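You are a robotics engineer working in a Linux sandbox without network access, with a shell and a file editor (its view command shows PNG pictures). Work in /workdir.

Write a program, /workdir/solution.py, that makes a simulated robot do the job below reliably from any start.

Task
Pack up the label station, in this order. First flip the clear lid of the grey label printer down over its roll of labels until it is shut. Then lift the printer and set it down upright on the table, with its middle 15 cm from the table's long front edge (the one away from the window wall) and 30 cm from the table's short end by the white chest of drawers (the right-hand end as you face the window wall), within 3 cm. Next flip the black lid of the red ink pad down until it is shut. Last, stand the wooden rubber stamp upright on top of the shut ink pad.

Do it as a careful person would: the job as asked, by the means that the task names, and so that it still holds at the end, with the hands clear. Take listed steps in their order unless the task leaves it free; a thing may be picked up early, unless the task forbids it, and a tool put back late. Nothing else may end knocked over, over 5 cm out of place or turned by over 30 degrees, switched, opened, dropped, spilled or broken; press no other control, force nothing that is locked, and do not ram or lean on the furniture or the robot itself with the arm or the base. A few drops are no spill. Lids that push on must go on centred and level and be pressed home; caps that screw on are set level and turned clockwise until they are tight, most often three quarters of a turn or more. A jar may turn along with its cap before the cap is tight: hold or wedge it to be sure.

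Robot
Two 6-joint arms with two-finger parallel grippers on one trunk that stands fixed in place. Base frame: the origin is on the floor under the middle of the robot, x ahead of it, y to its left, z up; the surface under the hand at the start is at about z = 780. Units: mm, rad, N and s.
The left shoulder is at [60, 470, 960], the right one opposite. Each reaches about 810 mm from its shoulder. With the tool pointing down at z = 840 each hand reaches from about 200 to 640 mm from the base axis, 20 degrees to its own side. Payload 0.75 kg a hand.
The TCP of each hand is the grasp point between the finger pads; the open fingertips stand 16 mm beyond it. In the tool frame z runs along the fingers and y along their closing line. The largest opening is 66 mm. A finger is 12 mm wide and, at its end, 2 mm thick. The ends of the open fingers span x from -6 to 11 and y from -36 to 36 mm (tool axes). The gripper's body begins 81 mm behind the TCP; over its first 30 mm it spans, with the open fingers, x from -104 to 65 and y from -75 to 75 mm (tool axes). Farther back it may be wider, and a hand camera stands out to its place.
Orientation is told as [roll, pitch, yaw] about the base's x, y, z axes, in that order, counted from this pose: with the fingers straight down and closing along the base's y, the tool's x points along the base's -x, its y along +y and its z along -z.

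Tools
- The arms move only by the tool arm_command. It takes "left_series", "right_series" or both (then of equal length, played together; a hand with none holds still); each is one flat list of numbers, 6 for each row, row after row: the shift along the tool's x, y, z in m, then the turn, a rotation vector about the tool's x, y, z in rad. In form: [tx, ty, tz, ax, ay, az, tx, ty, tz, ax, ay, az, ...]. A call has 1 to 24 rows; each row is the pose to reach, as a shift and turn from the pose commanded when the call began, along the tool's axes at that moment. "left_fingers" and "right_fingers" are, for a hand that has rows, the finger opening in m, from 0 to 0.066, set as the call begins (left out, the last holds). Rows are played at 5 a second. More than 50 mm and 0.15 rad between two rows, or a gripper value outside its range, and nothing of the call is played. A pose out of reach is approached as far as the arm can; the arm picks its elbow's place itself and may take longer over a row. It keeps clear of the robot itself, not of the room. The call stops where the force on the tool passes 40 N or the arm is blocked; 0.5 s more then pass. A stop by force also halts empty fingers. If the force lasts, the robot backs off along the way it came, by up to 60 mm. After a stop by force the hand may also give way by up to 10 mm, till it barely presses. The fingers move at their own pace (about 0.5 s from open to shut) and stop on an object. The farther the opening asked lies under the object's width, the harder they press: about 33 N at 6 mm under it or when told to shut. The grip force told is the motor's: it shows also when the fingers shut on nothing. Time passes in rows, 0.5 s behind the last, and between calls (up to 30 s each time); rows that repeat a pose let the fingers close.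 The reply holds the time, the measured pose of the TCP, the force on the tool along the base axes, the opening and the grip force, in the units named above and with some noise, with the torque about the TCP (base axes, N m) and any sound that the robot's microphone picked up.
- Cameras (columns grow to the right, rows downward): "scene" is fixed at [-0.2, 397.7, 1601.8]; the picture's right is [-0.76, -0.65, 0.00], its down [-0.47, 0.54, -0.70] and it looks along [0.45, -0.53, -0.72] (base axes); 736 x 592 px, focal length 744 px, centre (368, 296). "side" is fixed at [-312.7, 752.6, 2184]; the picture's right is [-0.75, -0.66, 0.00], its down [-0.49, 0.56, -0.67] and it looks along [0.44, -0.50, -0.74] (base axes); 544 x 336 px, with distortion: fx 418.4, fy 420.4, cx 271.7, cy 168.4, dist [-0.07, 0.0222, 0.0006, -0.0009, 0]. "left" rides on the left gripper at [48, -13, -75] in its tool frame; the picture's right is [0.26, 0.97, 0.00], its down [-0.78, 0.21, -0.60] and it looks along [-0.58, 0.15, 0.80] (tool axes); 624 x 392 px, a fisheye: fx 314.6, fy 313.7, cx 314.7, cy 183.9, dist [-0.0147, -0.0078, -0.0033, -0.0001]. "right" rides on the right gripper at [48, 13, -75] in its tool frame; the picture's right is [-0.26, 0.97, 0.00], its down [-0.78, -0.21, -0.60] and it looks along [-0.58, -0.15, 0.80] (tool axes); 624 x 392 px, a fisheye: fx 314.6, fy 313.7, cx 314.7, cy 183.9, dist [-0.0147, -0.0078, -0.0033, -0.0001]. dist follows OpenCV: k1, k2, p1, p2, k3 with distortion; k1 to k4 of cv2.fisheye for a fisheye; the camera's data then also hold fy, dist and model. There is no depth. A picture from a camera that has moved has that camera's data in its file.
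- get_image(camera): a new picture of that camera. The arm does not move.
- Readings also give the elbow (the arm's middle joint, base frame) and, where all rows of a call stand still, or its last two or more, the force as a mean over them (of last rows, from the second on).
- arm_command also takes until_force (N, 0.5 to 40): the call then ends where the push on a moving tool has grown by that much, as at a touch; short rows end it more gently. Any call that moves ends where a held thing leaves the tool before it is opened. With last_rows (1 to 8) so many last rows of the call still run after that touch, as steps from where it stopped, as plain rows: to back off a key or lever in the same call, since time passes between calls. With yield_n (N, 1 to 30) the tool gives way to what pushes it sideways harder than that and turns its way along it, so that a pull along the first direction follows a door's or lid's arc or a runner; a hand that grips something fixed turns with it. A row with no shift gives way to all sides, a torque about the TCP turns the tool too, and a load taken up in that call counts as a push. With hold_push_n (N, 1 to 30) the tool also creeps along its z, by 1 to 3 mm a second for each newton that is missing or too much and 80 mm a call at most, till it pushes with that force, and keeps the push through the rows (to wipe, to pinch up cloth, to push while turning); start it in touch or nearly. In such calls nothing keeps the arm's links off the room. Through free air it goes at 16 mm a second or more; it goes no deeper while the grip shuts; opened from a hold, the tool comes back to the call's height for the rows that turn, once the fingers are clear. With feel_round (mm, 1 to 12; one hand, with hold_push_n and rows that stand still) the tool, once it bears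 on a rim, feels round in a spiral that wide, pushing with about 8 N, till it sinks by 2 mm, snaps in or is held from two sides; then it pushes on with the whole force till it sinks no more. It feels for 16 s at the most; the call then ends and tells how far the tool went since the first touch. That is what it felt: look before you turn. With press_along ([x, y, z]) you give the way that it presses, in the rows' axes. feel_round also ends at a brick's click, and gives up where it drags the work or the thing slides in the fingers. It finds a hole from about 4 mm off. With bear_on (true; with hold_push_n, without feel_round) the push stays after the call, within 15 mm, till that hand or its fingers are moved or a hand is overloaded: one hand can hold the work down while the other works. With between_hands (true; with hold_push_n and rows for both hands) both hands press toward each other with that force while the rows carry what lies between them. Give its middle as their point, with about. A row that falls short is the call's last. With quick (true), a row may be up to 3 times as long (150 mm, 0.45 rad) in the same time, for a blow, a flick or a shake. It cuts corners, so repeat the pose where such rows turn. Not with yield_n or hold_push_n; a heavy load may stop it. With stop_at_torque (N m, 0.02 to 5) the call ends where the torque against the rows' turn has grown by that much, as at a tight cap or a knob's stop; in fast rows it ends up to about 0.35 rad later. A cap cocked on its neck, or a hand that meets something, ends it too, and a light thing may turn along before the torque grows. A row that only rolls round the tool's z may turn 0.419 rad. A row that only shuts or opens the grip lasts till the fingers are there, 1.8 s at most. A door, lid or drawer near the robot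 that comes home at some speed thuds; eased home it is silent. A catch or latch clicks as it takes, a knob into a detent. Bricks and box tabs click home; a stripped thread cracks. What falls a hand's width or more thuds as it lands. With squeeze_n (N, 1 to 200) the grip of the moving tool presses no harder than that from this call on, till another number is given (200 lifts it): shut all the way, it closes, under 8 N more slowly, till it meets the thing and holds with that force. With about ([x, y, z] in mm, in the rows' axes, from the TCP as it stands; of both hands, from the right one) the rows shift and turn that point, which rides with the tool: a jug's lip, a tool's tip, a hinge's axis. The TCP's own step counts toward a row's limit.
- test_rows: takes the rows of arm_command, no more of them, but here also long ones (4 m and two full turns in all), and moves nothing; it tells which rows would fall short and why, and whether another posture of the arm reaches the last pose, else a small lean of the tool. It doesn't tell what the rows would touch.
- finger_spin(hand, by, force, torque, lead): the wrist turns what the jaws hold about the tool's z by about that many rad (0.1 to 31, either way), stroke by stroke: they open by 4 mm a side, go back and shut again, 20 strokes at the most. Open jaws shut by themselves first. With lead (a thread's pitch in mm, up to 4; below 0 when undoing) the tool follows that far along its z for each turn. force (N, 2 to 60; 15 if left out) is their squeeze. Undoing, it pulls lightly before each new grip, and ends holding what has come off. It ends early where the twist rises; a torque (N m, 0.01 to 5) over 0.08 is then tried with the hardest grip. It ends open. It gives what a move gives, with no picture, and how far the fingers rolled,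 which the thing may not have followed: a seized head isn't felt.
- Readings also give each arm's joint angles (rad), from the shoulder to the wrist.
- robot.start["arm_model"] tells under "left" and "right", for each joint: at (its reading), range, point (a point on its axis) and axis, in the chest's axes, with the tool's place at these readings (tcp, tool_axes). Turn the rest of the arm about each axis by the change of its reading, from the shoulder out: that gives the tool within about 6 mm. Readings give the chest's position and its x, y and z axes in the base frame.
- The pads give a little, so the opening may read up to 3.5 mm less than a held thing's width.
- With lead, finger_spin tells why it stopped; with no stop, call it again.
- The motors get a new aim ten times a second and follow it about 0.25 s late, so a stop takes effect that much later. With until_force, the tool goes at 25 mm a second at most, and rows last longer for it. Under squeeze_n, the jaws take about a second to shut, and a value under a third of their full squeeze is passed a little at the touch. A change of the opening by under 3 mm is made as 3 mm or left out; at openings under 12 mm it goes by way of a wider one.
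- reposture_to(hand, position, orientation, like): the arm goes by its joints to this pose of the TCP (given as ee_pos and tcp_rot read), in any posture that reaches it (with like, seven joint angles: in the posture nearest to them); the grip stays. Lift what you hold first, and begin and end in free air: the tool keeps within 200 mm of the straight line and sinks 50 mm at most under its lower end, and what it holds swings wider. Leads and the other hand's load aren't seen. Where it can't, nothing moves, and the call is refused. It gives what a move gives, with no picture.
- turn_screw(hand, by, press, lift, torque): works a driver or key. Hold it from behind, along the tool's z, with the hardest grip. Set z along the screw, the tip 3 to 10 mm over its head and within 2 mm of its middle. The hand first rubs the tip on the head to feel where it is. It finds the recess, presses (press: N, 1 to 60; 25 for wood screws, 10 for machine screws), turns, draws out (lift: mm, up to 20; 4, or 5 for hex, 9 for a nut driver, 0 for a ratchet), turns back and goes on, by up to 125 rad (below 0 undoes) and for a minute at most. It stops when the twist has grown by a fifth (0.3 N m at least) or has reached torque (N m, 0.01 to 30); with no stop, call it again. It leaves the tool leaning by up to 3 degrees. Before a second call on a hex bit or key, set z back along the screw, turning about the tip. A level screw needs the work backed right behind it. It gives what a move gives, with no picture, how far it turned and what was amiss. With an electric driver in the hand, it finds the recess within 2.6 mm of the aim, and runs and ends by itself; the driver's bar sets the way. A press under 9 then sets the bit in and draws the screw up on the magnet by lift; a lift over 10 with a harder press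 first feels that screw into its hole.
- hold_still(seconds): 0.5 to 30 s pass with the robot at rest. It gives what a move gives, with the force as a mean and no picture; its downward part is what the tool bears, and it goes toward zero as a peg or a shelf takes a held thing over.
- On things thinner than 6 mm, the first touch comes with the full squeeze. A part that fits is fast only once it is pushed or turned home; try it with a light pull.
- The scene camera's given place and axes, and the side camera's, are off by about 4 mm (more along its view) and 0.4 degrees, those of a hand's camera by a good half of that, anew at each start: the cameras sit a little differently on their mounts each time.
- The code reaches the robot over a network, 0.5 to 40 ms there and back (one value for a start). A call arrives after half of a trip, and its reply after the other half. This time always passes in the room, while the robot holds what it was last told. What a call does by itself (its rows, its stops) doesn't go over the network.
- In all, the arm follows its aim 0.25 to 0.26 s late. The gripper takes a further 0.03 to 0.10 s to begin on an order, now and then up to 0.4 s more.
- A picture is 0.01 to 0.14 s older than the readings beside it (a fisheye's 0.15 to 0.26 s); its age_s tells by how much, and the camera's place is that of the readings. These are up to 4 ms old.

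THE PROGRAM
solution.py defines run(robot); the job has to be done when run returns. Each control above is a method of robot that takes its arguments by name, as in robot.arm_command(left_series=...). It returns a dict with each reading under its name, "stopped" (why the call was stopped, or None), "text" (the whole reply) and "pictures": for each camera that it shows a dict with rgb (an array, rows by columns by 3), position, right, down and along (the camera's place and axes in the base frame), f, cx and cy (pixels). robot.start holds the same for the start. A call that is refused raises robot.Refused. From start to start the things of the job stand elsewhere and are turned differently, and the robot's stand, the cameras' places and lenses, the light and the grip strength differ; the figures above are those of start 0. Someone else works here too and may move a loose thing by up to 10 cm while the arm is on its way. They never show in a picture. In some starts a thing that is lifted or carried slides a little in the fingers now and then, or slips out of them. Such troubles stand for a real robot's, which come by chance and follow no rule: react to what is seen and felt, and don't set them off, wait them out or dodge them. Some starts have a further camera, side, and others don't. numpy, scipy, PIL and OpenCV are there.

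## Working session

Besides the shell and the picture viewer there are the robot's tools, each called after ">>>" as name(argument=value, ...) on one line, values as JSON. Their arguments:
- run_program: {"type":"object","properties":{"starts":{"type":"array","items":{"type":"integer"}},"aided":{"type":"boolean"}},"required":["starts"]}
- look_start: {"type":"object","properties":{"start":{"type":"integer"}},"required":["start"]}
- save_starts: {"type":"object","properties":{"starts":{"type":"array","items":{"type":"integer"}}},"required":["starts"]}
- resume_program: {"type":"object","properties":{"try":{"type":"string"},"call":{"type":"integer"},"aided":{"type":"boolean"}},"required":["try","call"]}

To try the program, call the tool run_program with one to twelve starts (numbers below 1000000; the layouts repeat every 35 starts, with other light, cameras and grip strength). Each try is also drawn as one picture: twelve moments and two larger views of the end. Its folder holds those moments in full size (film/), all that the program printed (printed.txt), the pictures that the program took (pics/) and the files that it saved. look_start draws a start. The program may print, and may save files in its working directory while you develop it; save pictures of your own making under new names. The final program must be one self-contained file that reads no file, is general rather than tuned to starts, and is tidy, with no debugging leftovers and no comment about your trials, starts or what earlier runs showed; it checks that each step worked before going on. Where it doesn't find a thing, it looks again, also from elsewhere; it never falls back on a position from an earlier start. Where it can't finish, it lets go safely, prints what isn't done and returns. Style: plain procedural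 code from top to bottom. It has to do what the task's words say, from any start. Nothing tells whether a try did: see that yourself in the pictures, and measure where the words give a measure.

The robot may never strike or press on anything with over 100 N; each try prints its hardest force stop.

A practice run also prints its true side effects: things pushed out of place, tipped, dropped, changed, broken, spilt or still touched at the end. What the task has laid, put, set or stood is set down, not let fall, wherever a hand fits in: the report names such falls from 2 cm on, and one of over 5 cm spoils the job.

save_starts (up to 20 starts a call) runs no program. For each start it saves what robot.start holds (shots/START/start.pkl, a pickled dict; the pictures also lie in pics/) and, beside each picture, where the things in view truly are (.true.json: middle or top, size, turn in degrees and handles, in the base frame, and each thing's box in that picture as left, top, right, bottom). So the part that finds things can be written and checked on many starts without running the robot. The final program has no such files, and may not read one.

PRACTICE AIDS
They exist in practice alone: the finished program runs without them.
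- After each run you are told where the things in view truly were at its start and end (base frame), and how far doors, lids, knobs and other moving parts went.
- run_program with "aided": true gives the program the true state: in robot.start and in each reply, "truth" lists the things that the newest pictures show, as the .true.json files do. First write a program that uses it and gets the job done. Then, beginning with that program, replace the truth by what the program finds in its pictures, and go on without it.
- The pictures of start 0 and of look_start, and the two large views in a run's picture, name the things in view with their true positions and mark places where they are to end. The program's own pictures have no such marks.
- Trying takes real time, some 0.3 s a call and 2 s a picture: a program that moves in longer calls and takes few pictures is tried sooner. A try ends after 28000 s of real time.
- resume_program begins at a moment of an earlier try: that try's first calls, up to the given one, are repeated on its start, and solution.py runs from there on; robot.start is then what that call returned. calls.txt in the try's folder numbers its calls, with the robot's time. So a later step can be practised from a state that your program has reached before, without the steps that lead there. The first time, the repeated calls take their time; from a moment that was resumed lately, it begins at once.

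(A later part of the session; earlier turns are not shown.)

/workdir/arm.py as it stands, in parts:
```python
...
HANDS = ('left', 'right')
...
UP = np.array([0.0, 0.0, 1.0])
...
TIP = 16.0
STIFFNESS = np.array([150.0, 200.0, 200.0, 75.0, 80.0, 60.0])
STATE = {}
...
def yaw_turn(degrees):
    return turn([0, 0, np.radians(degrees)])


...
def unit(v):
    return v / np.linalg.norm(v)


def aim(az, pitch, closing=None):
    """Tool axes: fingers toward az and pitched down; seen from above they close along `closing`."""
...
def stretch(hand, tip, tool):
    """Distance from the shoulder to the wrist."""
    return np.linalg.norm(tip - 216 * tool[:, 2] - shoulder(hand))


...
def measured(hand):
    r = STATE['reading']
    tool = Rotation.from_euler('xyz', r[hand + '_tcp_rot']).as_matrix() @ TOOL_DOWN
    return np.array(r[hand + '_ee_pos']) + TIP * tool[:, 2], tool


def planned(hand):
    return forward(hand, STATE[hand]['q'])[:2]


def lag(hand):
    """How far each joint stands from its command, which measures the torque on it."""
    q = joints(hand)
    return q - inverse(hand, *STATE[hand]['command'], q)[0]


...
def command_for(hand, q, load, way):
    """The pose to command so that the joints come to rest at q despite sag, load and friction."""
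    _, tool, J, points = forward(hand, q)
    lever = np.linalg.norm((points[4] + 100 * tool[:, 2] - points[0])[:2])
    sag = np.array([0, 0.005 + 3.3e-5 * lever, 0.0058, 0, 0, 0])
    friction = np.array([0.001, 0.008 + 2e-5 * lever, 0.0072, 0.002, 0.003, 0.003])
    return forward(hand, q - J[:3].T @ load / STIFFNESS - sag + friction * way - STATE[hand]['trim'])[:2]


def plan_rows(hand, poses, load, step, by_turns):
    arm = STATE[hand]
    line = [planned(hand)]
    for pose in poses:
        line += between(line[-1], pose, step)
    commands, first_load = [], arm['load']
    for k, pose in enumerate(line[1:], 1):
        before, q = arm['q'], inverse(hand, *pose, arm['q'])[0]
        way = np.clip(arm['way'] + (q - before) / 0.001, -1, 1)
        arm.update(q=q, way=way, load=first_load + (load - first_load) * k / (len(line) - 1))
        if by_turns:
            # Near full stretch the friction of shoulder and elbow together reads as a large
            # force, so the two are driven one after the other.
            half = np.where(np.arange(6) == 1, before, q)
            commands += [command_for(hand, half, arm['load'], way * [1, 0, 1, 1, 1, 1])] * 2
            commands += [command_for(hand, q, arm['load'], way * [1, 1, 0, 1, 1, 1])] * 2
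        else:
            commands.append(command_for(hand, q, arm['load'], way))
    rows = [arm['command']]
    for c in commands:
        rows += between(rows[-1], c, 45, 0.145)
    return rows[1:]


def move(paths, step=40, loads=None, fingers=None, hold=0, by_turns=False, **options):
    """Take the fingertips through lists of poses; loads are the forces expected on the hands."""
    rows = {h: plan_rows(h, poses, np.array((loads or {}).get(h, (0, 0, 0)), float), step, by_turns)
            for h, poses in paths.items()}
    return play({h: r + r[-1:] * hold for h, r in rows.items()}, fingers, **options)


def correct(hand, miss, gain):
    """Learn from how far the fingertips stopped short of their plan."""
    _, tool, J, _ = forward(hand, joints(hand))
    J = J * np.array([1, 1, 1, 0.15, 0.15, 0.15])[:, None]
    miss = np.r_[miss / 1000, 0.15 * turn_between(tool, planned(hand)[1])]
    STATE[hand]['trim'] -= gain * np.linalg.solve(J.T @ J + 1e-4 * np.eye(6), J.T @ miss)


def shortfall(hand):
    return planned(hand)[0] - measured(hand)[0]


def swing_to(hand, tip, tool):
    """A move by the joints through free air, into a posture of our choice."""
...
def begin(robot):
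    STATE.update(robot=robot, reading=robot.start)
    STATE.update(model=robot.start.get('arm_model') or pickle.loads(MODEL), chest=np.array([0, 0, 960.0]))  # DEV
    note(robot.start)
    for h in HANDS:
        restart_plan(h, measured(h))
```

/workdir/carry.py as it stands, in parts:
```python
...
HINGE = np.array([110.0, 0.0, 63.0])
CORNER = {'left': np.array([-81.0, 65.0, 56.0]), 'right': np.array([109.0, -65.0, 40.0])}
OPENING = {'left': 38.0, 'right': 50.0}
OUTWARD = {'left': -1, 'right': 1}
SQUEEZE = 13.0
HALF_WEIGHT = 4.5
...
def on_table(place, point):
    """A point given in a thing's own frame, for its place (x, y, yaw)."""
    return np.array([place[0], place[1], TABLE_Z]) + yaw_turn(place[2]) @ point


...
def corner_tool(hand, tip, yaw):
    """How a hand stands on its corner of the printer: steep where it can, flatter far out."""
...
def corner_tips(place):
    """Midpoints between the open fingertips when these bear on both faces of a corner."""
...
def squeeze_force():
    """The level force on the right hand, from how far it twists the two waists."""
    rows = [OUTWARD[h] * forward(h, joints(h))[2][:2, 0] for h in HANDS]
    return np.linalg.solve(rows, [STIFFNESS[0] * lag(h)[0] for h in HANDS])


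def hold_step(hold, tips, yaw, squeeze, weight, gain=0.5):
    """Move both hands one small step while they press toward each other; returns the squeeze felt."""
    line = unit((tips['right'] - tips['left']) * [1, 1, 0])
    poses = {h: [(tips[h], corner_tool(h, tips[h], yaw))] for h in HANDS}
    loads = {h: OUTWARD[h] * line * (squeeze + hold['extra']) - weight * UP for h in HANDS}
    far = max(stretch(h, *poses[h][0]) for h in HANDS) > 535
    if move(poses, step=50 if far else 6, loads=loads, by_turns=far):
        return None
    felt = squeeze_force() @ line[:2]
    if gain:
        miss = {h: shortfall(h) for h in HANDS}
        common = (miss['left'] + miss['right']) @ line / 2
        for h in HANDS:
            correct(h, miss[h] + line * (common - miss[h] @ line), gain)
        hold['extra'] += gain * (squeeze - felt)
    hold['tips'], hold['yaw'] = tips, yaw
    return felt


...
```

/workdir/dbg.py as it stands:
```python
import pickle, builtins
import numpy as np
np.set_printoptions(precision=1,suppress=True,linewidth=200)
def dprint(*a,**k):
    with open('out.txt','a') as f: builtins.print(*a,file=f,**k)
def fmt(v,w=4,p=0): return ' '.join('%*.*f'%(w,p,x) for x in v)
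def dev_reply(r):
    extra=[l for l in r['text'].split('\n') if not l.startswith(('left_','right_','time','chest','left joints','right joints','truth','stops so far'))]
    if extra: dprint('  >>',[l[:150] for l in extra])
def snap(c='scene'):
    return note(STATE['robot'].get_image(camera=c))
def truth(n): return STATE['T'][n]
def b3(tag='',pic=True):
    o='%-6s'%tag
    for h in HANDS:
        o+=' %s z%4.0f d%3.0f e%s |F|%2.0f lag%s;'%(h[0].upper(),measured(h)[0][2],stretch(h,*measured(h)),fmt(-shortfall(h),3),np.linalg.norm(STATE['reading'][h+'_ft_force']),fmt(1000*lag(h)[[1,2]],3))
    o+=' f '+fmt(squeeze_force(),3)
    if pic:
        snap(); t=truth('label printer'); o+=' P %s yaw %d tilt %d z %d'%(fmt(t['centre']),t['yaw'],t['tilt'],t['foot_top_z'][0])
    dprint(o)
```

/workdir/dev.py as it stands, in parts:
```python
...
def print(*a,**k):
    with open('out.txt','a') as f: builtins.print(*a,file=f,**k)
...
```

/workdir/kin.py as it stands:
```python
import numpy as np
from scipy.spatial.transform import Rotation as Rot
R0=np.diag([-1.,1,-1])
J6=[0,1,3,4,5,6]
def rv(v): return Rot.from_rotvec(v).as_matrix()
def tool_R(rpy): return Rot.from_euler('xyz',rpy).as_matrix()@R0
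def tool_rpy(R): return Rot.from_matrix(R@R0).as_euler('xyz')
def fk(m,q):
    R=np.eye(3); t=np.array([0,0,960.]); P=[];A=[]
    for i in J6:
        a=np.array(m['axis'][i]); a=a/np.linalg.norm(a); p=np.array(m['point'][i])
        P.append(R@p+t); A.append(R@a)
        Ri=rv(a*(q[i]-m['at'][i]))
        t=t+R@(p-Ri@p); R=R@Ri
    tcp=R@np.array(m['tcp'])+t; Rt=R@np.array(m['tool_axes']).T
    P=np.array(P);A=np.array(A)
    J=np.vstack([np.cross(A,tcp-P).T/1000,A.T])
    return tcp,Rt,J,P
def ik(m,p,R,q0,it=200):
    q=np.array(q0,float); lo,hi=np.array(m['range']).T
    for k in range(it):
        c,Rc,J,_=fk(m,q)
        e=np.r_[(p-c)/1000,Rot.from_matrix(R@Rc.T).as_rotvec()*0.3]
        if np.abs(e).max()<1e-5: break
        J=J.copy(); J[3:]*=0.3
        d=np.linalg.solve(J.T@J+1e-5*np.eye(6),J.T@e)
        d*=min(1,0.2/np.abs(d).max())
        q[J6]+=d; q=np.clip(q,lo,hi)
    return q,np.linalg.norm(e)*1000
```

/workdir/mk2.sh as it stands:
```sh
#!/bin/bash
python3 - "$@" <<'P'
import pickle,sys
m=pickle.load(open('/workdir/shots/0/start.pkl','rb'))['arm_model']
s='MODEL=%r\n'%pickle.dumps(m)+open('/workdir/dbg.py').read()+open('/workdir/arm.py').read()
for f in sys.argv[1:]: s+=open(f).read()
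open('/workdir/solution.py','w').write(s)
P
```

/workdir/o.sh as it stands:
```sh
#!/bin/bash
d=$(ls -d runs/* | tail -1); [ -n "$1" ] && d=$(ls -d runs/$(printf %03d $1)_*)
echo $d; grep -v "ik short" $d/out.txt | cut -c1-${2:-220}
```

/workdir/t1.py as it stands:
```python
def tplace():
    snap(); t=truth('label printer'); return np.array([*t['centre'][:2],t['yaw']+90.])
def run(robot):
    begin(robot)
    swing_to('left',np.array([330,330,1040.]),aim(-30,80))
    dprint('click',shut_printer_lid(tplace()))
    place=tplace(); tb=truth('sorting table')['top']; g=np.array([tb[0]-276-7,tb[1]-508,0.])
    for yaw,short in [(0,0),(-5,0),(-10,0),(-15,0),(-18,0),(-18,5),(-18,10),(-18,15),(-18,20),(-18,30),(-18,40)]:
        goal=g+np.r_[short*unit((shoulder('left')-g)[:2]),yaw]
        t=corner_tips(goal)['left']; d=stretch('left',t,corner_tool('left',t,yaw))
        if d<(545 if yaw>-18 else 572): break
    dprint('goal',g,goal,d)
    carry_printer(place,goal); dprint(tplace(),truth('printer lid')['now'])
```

```bash
cd /workdir && cat > an3.py <<'E'
import pickle,sys,glob
from kin import *
np.set_printoptions(precision=3,suppress=True,linewidth=200)
for at in (0,100,200):
  for d in sorted(glob.glob('runs/017_*'))[:2]:
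    L,M=pickle.load(open(d+'/log.pkl','rb'))
    D=[];T=[];r=[];re=[]
    for e in L:
        m=M[e['h']]; qc,err=ik(m,*e['cmd'],e['q']); p,R,J,P=fk(m,e['q'])
        if abs(e['q'][5])<0.3: continue
        pt=P[4]+at*R[:,2]; Jw=np.cross(J[3:].T,pt-P)/1000
        D.append((e['q']-qc)[J6]); T.append(Jw@e['F']); r.append(np.linalg.norm((P[4]+100*R[:,2]-P[0])[:2]))
    D=np.array(D);T=np.array(T);r=np.array(r)/1000
    for j in (1,2):
        A=np.c_[D[:,j],r,np.ones(len(r))]; x=np.linalg.lstsq(A,T[:,j],rcond=None)[0]
        print(at,d[-7:],j,x,'rms',np.std(A@x-T[:,j]).round(2),'of',np.std(T[:,j]).round(2))
L,M=pickle.load(open('runs/017_start8/log.pkl','rb'))
for e in L:
    m=M[e['h']]; qc,err=ik(m,*e['cmd'],e['q']); p,R,J,P=fk(m,e['q']); Jw=np.cross(J[3:].T,P[4]-P)/1000
    if e['h']=='left' and e['tag'][0]<3: print(e['tag'],int(np.linalg.norm((P[4]+100*R[:,2]-P[0])[:2])),(1000*(e['q']-qc)[J6]).round(),(Jw@e['F'])[:3].round(1),e['T'])
E
python3 an3.py
```

```text
0 start12 1 [140.107  -4.992   0.023] rms 0.5 of 2.38
0 start12 2 [195.555  -2.566   0.033] rms 1.06 of 2.12
0 start23 1 [136.116  -3.388  -0.46 ] rms 0.66 of 2.45
0 start23 2 [195.367  -2.949   0.376] rms 1.18 of 2.23
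100 start12 1 [110.612  -2.613  -0.324] rms 1.12 of 2.14
100 start12 2 [266.471  -1.419  -0.852] rms 1.34 of 2.84
100 start23 1 [108.708   0.023  -1.207] rms 1.22 of 2.22
100 start23 2 [267.242  -0.287  -0.985] rms 1.43 of 2.98
200 start12 1 [81.117 -0.233 -0.671] rms 1.93 of 2.35
200 start12 2 [337.388  -0.272  -1.737] rms 1.87 of 3.69
200 start23 1 [81.3    3.435 -1.954] rms 2.0 of 2.43
200 start23 2 [339.117   2.375  -2.345] rms 1.91 of 3.86
(0, 8) 369 [-1.  3. -3. -9.  9.  0.] [ 0.1 -1.7 -1.6] [-0.02  0.15 -0.32]
(0, 40) 370 [-5. 33. 10. -4.  3. -3.] [0.3 2.8 1.9] [-0.07 -0.08  0.15]
(0, 40) 369 [ -3.   3.  -5. -12.   5.   7.] [-0.4 -1.6 -1.5] [ 0.    0.13 -0.35]
(0, 8) 390 [ 2. -0. 14. -7. -4.  3.] [ 0.4 -1.5  2.1] [ 0.05 -0.17  0.28]
(0, 8) 354 [ -2.  32.  -2. -11.   4.   7.] [-0.5  2.4 -1.9] [-0.05  0.18 -0.29]
(0, 8) 336 [ 5. 29.  2. -6. -8.  2.] [ 0.4  2.6 -1.6] [ 0.21 -0.2   0.18]
(0, 8) 362 [-1.  0. 12. -8.  2.  6.] [-0.4 -1.5  1.9] [-0.13  0.2  -0.2 ]
(0, 8) 365 [ 1. 28. 14. -8. -2.  4.] [0.1 3.  2. ] [-0.06 -0.21  0.23]
(1, 8) 619 [-2. 18.  6.  1.  4.  1.] [-0.1 -1.2 -1.6] [0.37 0.12 0.  ]
(1, 40) 619 [-0.  2. 29.  6. -9. -6.] [-0.1 -2.2  0.5] [-0.32 -0.12 -0.01]
(1, 40) 620 [-2. 23. -3.  3.  9. -2.] [ 0.3 -0.9 -1.5] [0.34 0.13 0.02]
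(1, 8) 635 [ 1. 12.  4. -0.  5.  2.] [ 0.4 -2.2  0.7] [-0.25 -0.28  0.06]
(1, 8) 612 [-4. 55. -4.  5.  7. -6.] [-0.3  4.2 -1. ] [ 0.29  0.23 -0.02]
(1, 8) 586 [ 3. 55. -5.  1.  8.  1.] [ 0.3  4.  -1.3] [ 0.37  0.12 -0.03]
(1, 8) 626 [-5.  8. 14.  6. -2. -8.] [-0.4 -2.1  1.1] [-0.3  -0.12 -0.02]
(1, 8) 627 [-4.  0. 29.  5. -9. -4.] [-0.4 -2.3 -0.4] [-0.29 -0.04 -0.04]
(2, 8) 466 [ -2.   1.   1.  20.   3. -20.] [ 0.1 -1.3 -1. ] [ 0.12 -0.06  0.3 ]
(2, 40) 468 [-0. 40. 11. 10.  2. -7.] [-0.7  3.3  1.7] [-0.25 -0.04 -0.2 ]
(2, 40) 467 [ -2.   5.  -1.  15.   1. -14.] [ 0.2 -1.2 -1. ] [ 0.12 -0.08  0.29]
(2, 8) 479 [ 3.  0. 15. 11.  6. -7.] [ 0.2 -2.8  1.1] [ 0.23 -0.06  0.27]
(2, 8) 459 [-4. 41. -1.  8. -5. -6.] [-0.5  3.7 -1.2] [-0.14  0.19 -0.22]
(2, 8) 432 [ 2. 36.  2.  8.  0. -8.] [ 0.6  3.4 -1.6] [ 0.07 -0.12  0.29]
(2, 8) 473 [-4.  5. 10. 10. -5. -9.] [-0.6 -2.3  1.6] [-0.1   0.07 -0.28]
(2, 8) 477 [-2. 42. 12.  7. -2. -4.] [-0.7  3.6  2.1] [-0.21 -0.05 -0.22]
```

```bash
cd /workdir && cat > t2.py <<'E'
def tplace():
    snap(); t=truth('label printer'); return np.array([*t['centre'][:2],t['yaw']+90.])
def L(tag):
    snap(); t=truth('label printer'); dprint(tag,'tip',fmt(measured('right')[0]),'lag',fmt(1000*lag('right'),3),'F',fmt(STATE['reading']['right_ft_force'],5,1),'P',t['centre'],t['yaw'],t['tilt'])
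def run(robot):
    begin(robot)
    p=tplace(); R=aim(90,25)
    swing_to('right',on_table(p,[-97,-90,150]),R)
    move({'right':[(on_table(p,[-97,-80,60]),R)]},fingers={'right':0})
    move({'right':[(on_table(p,[-97,-80,22]),R)]},step=10); L('down')
    for z in range(26,50,6): move({'right':[(on_table(p,[-97,-80,z]),R)]},step=3); L('free')
    move({'right':[(on_table(p,[-97,-80,22]),R)]},step=10); L('down')
    move({'right':[(on_table(p,[-97,-25,22]),R)]},step=10); L('in')
    for z in range(28,80,6): move({'right':[(on_table(p,[-97,-25,z]),R)]},step=3); L('up')
    for z in range(70,20,-10): move({'right':[(on_table(p,[-97,-25,z]),R)]},step=3); L('down')
    move({'right':[(on_table(p,[-97,-90,22]),R),(on_table(p,[-97,-90,50]),R)]},step=10)
    for x in (-35,-5,25):
        p=tplace(); R=aim(90+p[2],35)
        move({'right':[(on_table(p,[x,-90,40]),R),(on_table(p,[x,-68,35]),R)]},step=20); L('at %d'%x)
        move({'right':[(on_table(p,[x,-40,35]),R)]},step=3); L('pushed')
        move({'right':[(on_table(p,[x,-90,35]),R)]},step=20)
E
./mk2.sh carry.py t2.py
```

```text
(no output)
```

>>> resume_program(try="016_start12", call=6, aided=true)

```text
start 12: the program ran to its end; ended at 59 s after 64 calls; force stops 0; side effects: label printer was dragged, not carried; picture: runs/024_start12/film.png
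truly, at the start (base frame, mm): printer lid middle [553.0, -125.0, 890.0], turned to 105.0 degrees (shut 0.0, open 105.0); label printer middle [405.0, -125.0, 820.0], turned -90.0 degrees; sorting table top [706.0, 257.0, 780.0], turned -90.0 degrees; ink pad lid middle [345.0, 214.0, 822.0], turned to 100.3 degrees (shut 0.0, open 178.0); rubber stamp middle [515.0, 308.0, 819.0], turned -153.0 degrees; ink pad middle [389.0, 192.0, 787.0], turned 63.0 degrees; printer power switch middle [356.0, -85.0, 859.0], turned to -12.0 degrees (shut -12.0, open 12.0); print key middle [357.0, -165.0, 858.0], slid to -0.0 (shut 0.0, open 3.0); printer lid latch middle [392.0, -170.0, 864.0], slid to -0.0 (shut 0.0, open 6.0); label roll middle [449.0, -125.0, 828.0], turned 0.0 degrees; mailing bag middle [665.0, 241.0, 793.0], turned -164.0 degrees
truly, at the end (base frame, mm): printer lid middle [472.0, -61.0, 868.0], turned to -0.0 degrees (shut 0.0, open 105.0); label printer middle [418.0, -49.0, 820.0], turned -102.0 degrees; sorting table top [706.0, 257.0, 780.0], turned -90.0 degrees; ink pad lid middle [345.0, 214.0, 822.0], turned to 100.3 degrees (shut 0.0, open 178.0); rubber stamp middle [515.0, 308.0, 819.0], turned -153.0 degrees; ink pad middle [389.0, 192.0, 787.0], turned 63.0 degrees; printer lid latch middle [396.0, -91.0, 864.0], slid to -0.0 (shut 0.0, open 6.0); print key middle [363.0, -79.0, 858.0], slid to -0.0 (shut 0.0, open 3.0); label roll middle [461.0, -61.0, 828.0], turned -12.0 degrees; printer power switch middle [379.0, 0.0, 859.0], turned to -12.0 degrees (shut -12.0, open 12.0); delivery card middle [630.0, -260.0, 780.0], turned -90.0 degrees; parcel scale tare button middle [655.0, -101.0, 809.0], slid to -0.0 (shut 0.0, open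 2.0); parcel scale middle [770.0, -20.0, 794.0], turned -90.0 degrees; mailing bag middle [665.0, 241.0, 793.0], turned -164.0 degrees
truly, parts that move: printer lid turns from 0 (shut) to 105 (open) degrees: 105 at the start, -0 to 105 on the way, -0 at the end; ink pad lid turns from 0 (shut) to 178 (open) degrees: 100.3 at the start, 100.3 to 100.3 on the way, 100.3 at the end; printer power switch turns from -12 (shut) to 12 (open) degrees: -12 at the start, -12 to -12 on the way, -12 at the end; print key slides from 0 (shut) to 3 (open) mm: -0 at the start, -0 to -0 on the way, -0 at the end; printer lid latch slides from 0 (shut) to 6 (open) mm: -0 at the start, -0 to -0 on the way, -0 at the end; parcel scale tare button slides from 0 (shut) to 2 (open) mm: -0 at the start, -0 to -0 on the way, -0 at the end
```

```bash
cd /workdir && ./o.sh 24 150
```

```text
runs/024_start12
down tip  308 -204  802 lag   2   0   9  -7  -8   4 F  -8.6  -2.8   7.6 P [405.0, -125.0, 820.0] -90.0 0
free tip  308 -205  804 lag  -0  35  -9  -8   0   6 F   3.2   2.4 -13.0 P [405.0, -125.0, 820.0] -90.0 0
free tip  309 -204  810 lag  -0  37 -10  -5   3   2 F   8.6   2.6 -13.3 P [405.0, -125.0, 820.0] -90.0 0
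free tip  309 -204  816 lag  -0  37 -12  -7   4   2 F   7.6   1.8 -12.7 P [405.0, -125.0, 820.0] -90.0 0
free tip  309 -205  822 lag  -2  39 -11  -8   5   0 F   8.6   3.1 -13.6 P [405.0, -125.0, 820.0] -90.0 0
down tip  307 -205  802 lag  -2  -2  14  -7  -8  -3 F  -8.0  -2.0   9.3 P [405.0, -125.0, 820.0] -90.0 0
in tip  307 -153  800 lag  -5   3  18  -8   1 -12 F -11.7 -12.8  11.4 P [406.0, -123.0, 820.0] -91.0 0
up tip  306 -152  801 lag  -3  46  -2  -5  -5  -1 F   5.6   1.7 -18.6 P [406.0, -122.0, 820.0] -91.0 0
up tip  307 -152  806 lag  -3  50  -4  -7  -5  -1 F   8.2   3.3 -19.8 P [406.0, -121.0, 821.0] -91.0 1
up tip  307 -151  812 lag  -2  48  -6  -7  -4  -3 F   9.1   4.8 -20.2 P [407.0, -120.0, 823.0] -92.0 2
up tip  306 -152  818 lag  -2  48  -5  -9  -5  -3 F   8.2   4.1 -19.9 P [406.0, -117.0, 823.0] -94.0 2
up tip  308 -151  830 lag  -2  36  -6  -8  -1  -3 F   7.7   4.5 -12.5 P [404.0, -115.0, 820.0] -95.0 0
up tip  308 -150  837 lag  -2  34  -7  -8   4  -1 F   8.6   5.1 -12.1 P [404.0, -115.0, 820.0] -95.0 0
up tip  308 -151  843 lag  -2  34  -4  -7   3  -5 F   9.4   5.0 -11.3 P [404.0, -115.0, 820.0] -95.0 0
up tip  308 -150  849 lag  -3  33  -4  -9   3  -3 F   8.4   4.9 -11.4 P [404.0, -115.0, 820.0] -95.0 0
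up tip  307 -150  855 lag  -3  33  -4  -8   4  -2 F   8.8   4.6 -11.8 P [404.0, -115.0, 820.0] -95.0 0
down tip  309 -151  850 lag  -3  -3   6  -8  -8   2 F  -3.5  -2.5   6.1 P [404.0, -115.0, 820.0] -95.0 0
down tip  308 -151  841 lag  -2  -3  14  -8  -7   6 F  -8.3  -3.3   6.8 P [404.0, -115.0, 820.0] -95.0 0
down tip  309 -150  831 lag  -2  -1   9 -12  -3   5 F -10.0  -7.0   9.1 P [404.0, -115.0, 820.0] -95.0 0
down tip  308 -150  821 lag  -2  -0  11 -12  -5   1 F  -9.6  -6.2   9.7 P [404.0, -115.0, 820.0] -95.0 0
down tip  308 -150  814 lag  -7  -7  13 -16   6   0 F -10.5  -4.9   4.9 P [404.0, -115.0, 820.0] -95.0 0
at -35 tip  363 -182  815 lag  -5  -4  18 -10  -2  -5 F  -9.6  -5.7   6.4 P [404.0, -115.0, 820.0] -95.0 0
pushed tip  366 -157  812 lag -14   5  19 -13  -0  -7 F -11.4 -12.3   6.4 P [407.0, -96.0, 819.0] -102.0 0
at -5 tip  386 -162  815 lag  -3  -3  17 -11   2   2 F -11.2  -8.6   6.0 P [407.0, -95.0, 820.0] -103.0 0
pushed tip  395 -139  811 lag -14   6  18  -7  -1  -3 F -12.6 -12.3   6.4 P [412.0, -72.0, 819.0] -104.0 0
at 25 tip  421 -145  814 lag  -5   2  16  -4  -1  -8 F -11.4  -9.0   6.3 P [412.0, -71.0, 820.0] -104.0 0
pushed tip  428 -123  811 lag -16   3  21 -12  -1  -4 F -12.1 -13.4   5.4 P [418.0, -50.0, 819.0] -102.0 0
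```

```bash
cd /workdir && python3 - <<'E'
s=open('arm.py').read()
s=s.replace("[150.0, 200.0, 200.0, 75.0, 80.0, 60.0]","[150.0, 140.0, 240.0, 75.0, 80.0, 60.0]")
s=s.replace("0.005 + 3.3e-5 * lever, 0.0058","5.8e-5 * lever - 0.005, 0.0058").replace("0.008 + 2e-5 * lever","3.7e-5 * lever")
s=s.replace("""            commands += [command_for(hand, half, arm['load'], way * [1, 0, 1, 1, 1, 1])] * 2
            commands += [command_for(hand, q, arm['load'], way * [1, 1, 0, 1, 1, 1])] * 2
""","""            elbow_way, shoulder_way = way.copy(), way.copy()
            if way[1] * way[2] < 0:
                elbow_way[1], shoulder_way[2] = 0.2 * way[2], 0.6 * way[1]
            commands += [command_for(hand, half, arm['load'], elbow_way)] * 2
            commands += [command_for(hand, q, arm['load'], shoulder_way)] * 2
""")
open('arm.py','w').write(s)
s=open('carry.py').read()
a=s.index('def hold_step'); 
s=s[:a]+'''def level_line(tips):
    return unit((tips['right'] - tips['left']) * [1, 1, 0])


def hold_step(hold, tips, yaw, squeeze, weight):
    """Move both hands one small step while they press toward each other; tells if they still hold."""
    line = level_line(tips)
    poses = {h: [(tips[h], corner_tool(h, tips[h], yaw))] for h in HANDS}
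    loads = {h: OUTWARD[h] * line * (squeeze + hold['extra']) - weight * UP for h in HANDS}
    if move(poses, step=50, loads=loads, by_turns=True):
        return False
    miss = {h: shortfall(h) for h in HANDS}
    common = (miss['left'] + miss['right']) @ line / 2
    for h in HANDS:
        correct(h, miss[h] + line * (common - miss[h] @ line), 0.5)
    hold['felt'] = squeeze_force() @ line[:2]
    hold['extra'] += 0.6 * (squeeze - hold['felt'])
    return (miss['right'] - miss['left']) @ line < 25


def carry_printer(place, goal):
    tips = corner_tips(place)
    line = level_line(tips)
    off = lambda h, out, up: tips[h] + OUTWARD[h] * out * line + up * UP
    tools = {h: corner_tool(h, tips[h], place[2]) for h in HANDS}
    for h in HANDS:
        swing_to(h, off(h, 25, 150), tools[h])
    move({h: [(off(h, 25, 120), tools[h])] for h in HANDS}, fingers={h: 0 for h in HANDS}, hold=2)
    move({h: [(off(h, 25, 40), tools[h])] for h in HANDS}, fingers=OPENING)
    move({h: [(off(h, 22, 0), tools[h]), (off(h, 10, 0), tools[h])] for h in HANDS}, step=12)
    b3('free')  # DEV
    hold = dict(extra=0.0)
    for squeeze in (2, 5, 9, SQUEEZE, SQUEEZE):
        ok = hold_step(hold, {h: off(h, 4, 0) for h in HANDS}, place[2], squeeze, 0)
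        b3('sq', squeeze == SQUEEZE)  # DEV
        if not ok:
            return False
    tips = {h: off(h, 4, 0) for h in HANDS}
    start = np.array([place[0], place[1], 0])

    def carried(share, left, right):
        p = place + share * (goal - place)
        height = {'left': left, 'right': right}
        return {h: np.r_[p[:2], 0] + yaw_turn(p[2] - place[2]) @ (tips[h] - start) + height[h] * UP for h in HANDS}, p[2]
    length = max(np.linalg.norm(carried(1, 0, 0)[0][h] - carried(0, 0, 0)[0][h]) for h in HANDS)
    for left, right in ((3, 0), (8, 0), (14, 3), (20, 9), (26, 15), (32, 22), (38, 28)):
        ok = hold_step(hold, *carried(0, left, right), SQUEEZE, HALF_WEIGHT)
        b3('up', left in (14, 26, 38))  # DEV
        if not ok:
            return False
    share = 0
    k = 0  # DEV
    while share < 1:
        far = max(stretch(h, *planned(h)) for h in HANDS) > 540
        share = min(1, share + (3.5 if far else 7) / length)
        if not hold_step(hold, *carried(share, 38, 28), SQUEEZE, HALF_WEIGHT):
            return False
        k += 1  # DEV
        if k % 3 == 0: b3('%.2f' % share, k % 6 == 0)  # DEV
    for left, right, weight in ((30, 21, 1), (22, 14, 1), (14, 7, 1), (7, 2, 0.5), (0, -2, 0), (-3, -3, 0)):
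        if not hold_step(hold, *carried(1, left, right), SQUEEZE, weight * HALF_WEIGHT):
            return False
        b3('down', left <= 14)  # DEV
    tips = {h: measured(h)[0] for h in HANDS}
    line = level_line(tips)
    tools = {h: planned(h)[1] for h in HANDS}
    move({h: [(off(h, 6, 0), tools[h])] for h in HANDS}, by_turns=True)
    move({h: [(off(h, 25, 5), tools[h]), (off(h, 45, 110), tools[h])] for h in HANDS}, step=20)
    b3('off')  # DEV
    return True
'''
s=s.replace("65.0, 56.0]","65.0, 58.0]").replace("-65.0, 40.0]","-65.0, 28.0]")
open('carry.py','w').write(s)
E
./mk2.sh carry.py t1.py
```

```text
(no output)
```

>>> run_program(starts=[12], aided=true)

```text
start 12: the program ran to its end; ended at 35 s after 29 calls; force stops 1, the hardest at 46 N; side effects: none; picture: runs/025_start12/film.png
truly, at the start (base frame, mm): printer lid middle [553.0, -125.0, 890.0], turned to 105.0 degrees (shut 0.0, open 105.0); label printer middle [405.0, -125.0, 820.0], turned -90.0 degrees; sorting table top [706.0, 257.0, 780.0], turned -90.0 degrees; ink pad lid middle [345.0, 214.0, 822.0], turned to 100.3 degrees (shut 0.0, open 178.0); rubber stamp middle [515.0, 308.0, 819.0], turned -153.0 degrees; ink pad middle [389.0, 192.0, 787.0], turned 63.0 degrees; printer power switch middle [356.0, -85.0, 859.0], turned to -12.0 degrees (shut -12.0, open 12.0); print key middle [357.0, -165.0, 858.0], slid to -0.0 (shut 0.0, open 3.0); printer lid latch middle [392.0, -170.0, 864.0], slid to -0.0 (shut 0.0, open 6.0); label roll middle [449.0, -125.0, 828.0], turned 0.0 degrees; mailing bag middle [665.0, 241.0, 793.0], turned -164.0 degrees
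truly, at the end (base frame, mm): printer lid middle [452.0, -120.0, 868.0], turned to -0.0 degrees (shut 0.0, open 105.0); label printer middle [398.0, -122.0, 820.0], turned -88.0 degrees; sorting table top [706.0, 257.0, 780.0], turned -90.0 degrees; ink pad lid middle [345.0, 214.0, 822.0], turned to 100.3 degrees (shut 0.0, open 178.0); rubber stamp middle [515.0, 308.0, 819.0], turned -153.0 degrees; ink pad middle [389.0, 192.0, 787.0], turned 63.0 degrees; printer power switch middle [348.0, -83.0, 859.0], turned to -12.0 degrees (shut -12.0, open 12.0); label roll middle [457.0, -121.0, 828.0], turned -179.0 degrees; print key middle [351.0, -163.0, 858.0], slid to -0.0 (shut 0.0, open 3.0); printer lid latch middle [386.0, -167.0, 864.0], slid to -0.0 (shut 0.0, open 6.0); delivery card middle [630.0, -260.0, 780.0], turned -90.0 degrees; parcel scale tare button middle [655.0, -101.0, 809.0], slid to -0.0 (shut 0.0, open 2.0); parcel scale middle [770.0, -20.0, 794.0], turned -90.0 degrees
truly, parts that move: printer lid turns from 0 (shut) to 105 (open) degrees: 105 at the start, -0 to 105 on the way, -0 at the end; ink pad lid turns from 0 (shut) to 178 (open) degrees: 100.3 at the start, 100.3 to 100.3 on the way, 100.3 at the end; printer power switch turns from -12 (shut) to 12 (open) degrees: -12 at the start, -12 to -12 on the way, -12 at the end; print key slides from 0 (shut) to 3 (open) mm: -0 at the start, -0 to -0 on the way, -0 at the end; printer lid latch slides from 0 (shut) to 6 (open) mm: -0 at the start, -0 to -0 on the way, -0 at the end; parcel scale tare button slides from 0 (shut) to 2 (open) mm: -0 at the start, -0 to -0 on the way, -0 at the end; clear key slides from 0 (shut) to 3 (open) mm: -0 at the start, -0 to -0 on the way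, -0 at the end
```

```bash
cd /workdir && ./o.sh 25 150
```

```text
runs/025_start12
  >> ['heard: click', 'stopped in row 5 (right hand): the force on the tool passed its limit at 46 N (the readings are from after the stop); the comma
click True
goal [ 423. -251.    0.] [ 423. -251.   -5.] 544.0550537691026
free   L z 838 d488 e -1   1  -0 |F|18 lag  6  14; R z 804 d514 e  1  -1  -4 |F|24 lag 54 -13; f   1  -0 P  405 -125  820 yaw -90 tilt 0 z 780
sq     L z 837 d492 e  2   3  -1 |F|12 lag  5   9; R z 802 d508 e  1  -3  -6 |F|15 lag 50  12; f   1  -3
sq     L z 840 d494 e  2   0   2 |F|11 lag  8   3; R z 806 d509 e  0  -1  -2 |F|11 lag 50   5; f   3  -5
sq     L z 840 d494 e  1  -2   2 |F| 9 lag 10   7; R z 807 d509 e -1  -0  -1 |F|12 lag 48  -3; f   6  -6
sq     L z 840 d494 e  1  -2   2 |F|15 lag 13  12; R z 807 d509 e -2  -0  -1 |F|21 lag 49  -8; f   9  -9 P  401 -129  820 yaw -88 tilt 0 z 780
sq     L z 840 d495 e  1  -2   2 |F|24 lag 13   8; R z 807 d508 e -2  -0  -1 |F|21 lag 49  -5; f  10  -9 P  401 -129  820 yaw -88 tilt 0 z 780
up     L z 845 d498 e  1  -5   4 |F|18 lag 77   9; R z 807 d507 e -2  -1  -1 |F|20 lag 65  -3; f  11  -9
up     L z 855 d498 e  3  -7   9 |F|21 lag 67   8; R z 810 d507 e -1   0   2 |F|33 lag 62  -3; f  10  -9
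up     L z 854 d497 e  2  -3   2 |F|16 lag 69   9; R z 813 d506 e -2   1   2 |F|35 lag 61  -1; f  10  -9 P  401 -128  826 yaw -89 tilt 5 z 779
up     L z 858 d497 e  1  -2  -0 |F|14 lag 68  14; R z 819 d505 e -3   2   2 |F|28 lag 56   4; f  10  -8
  >> ['stopped in row 4 (left hand): the held thing left the tool; the commanded pose is now the measured one']
up     L z 862 d498 e -0  -0  -0 |F| 6 lag -1   1; R z 823 d505 e  0  -0  -0 |F|10 lag -1  -0; f  -0   0 P  398 -122  820 yaw -88 tilt 0 z 780
[ 398. -122.    2.] -0.0
```

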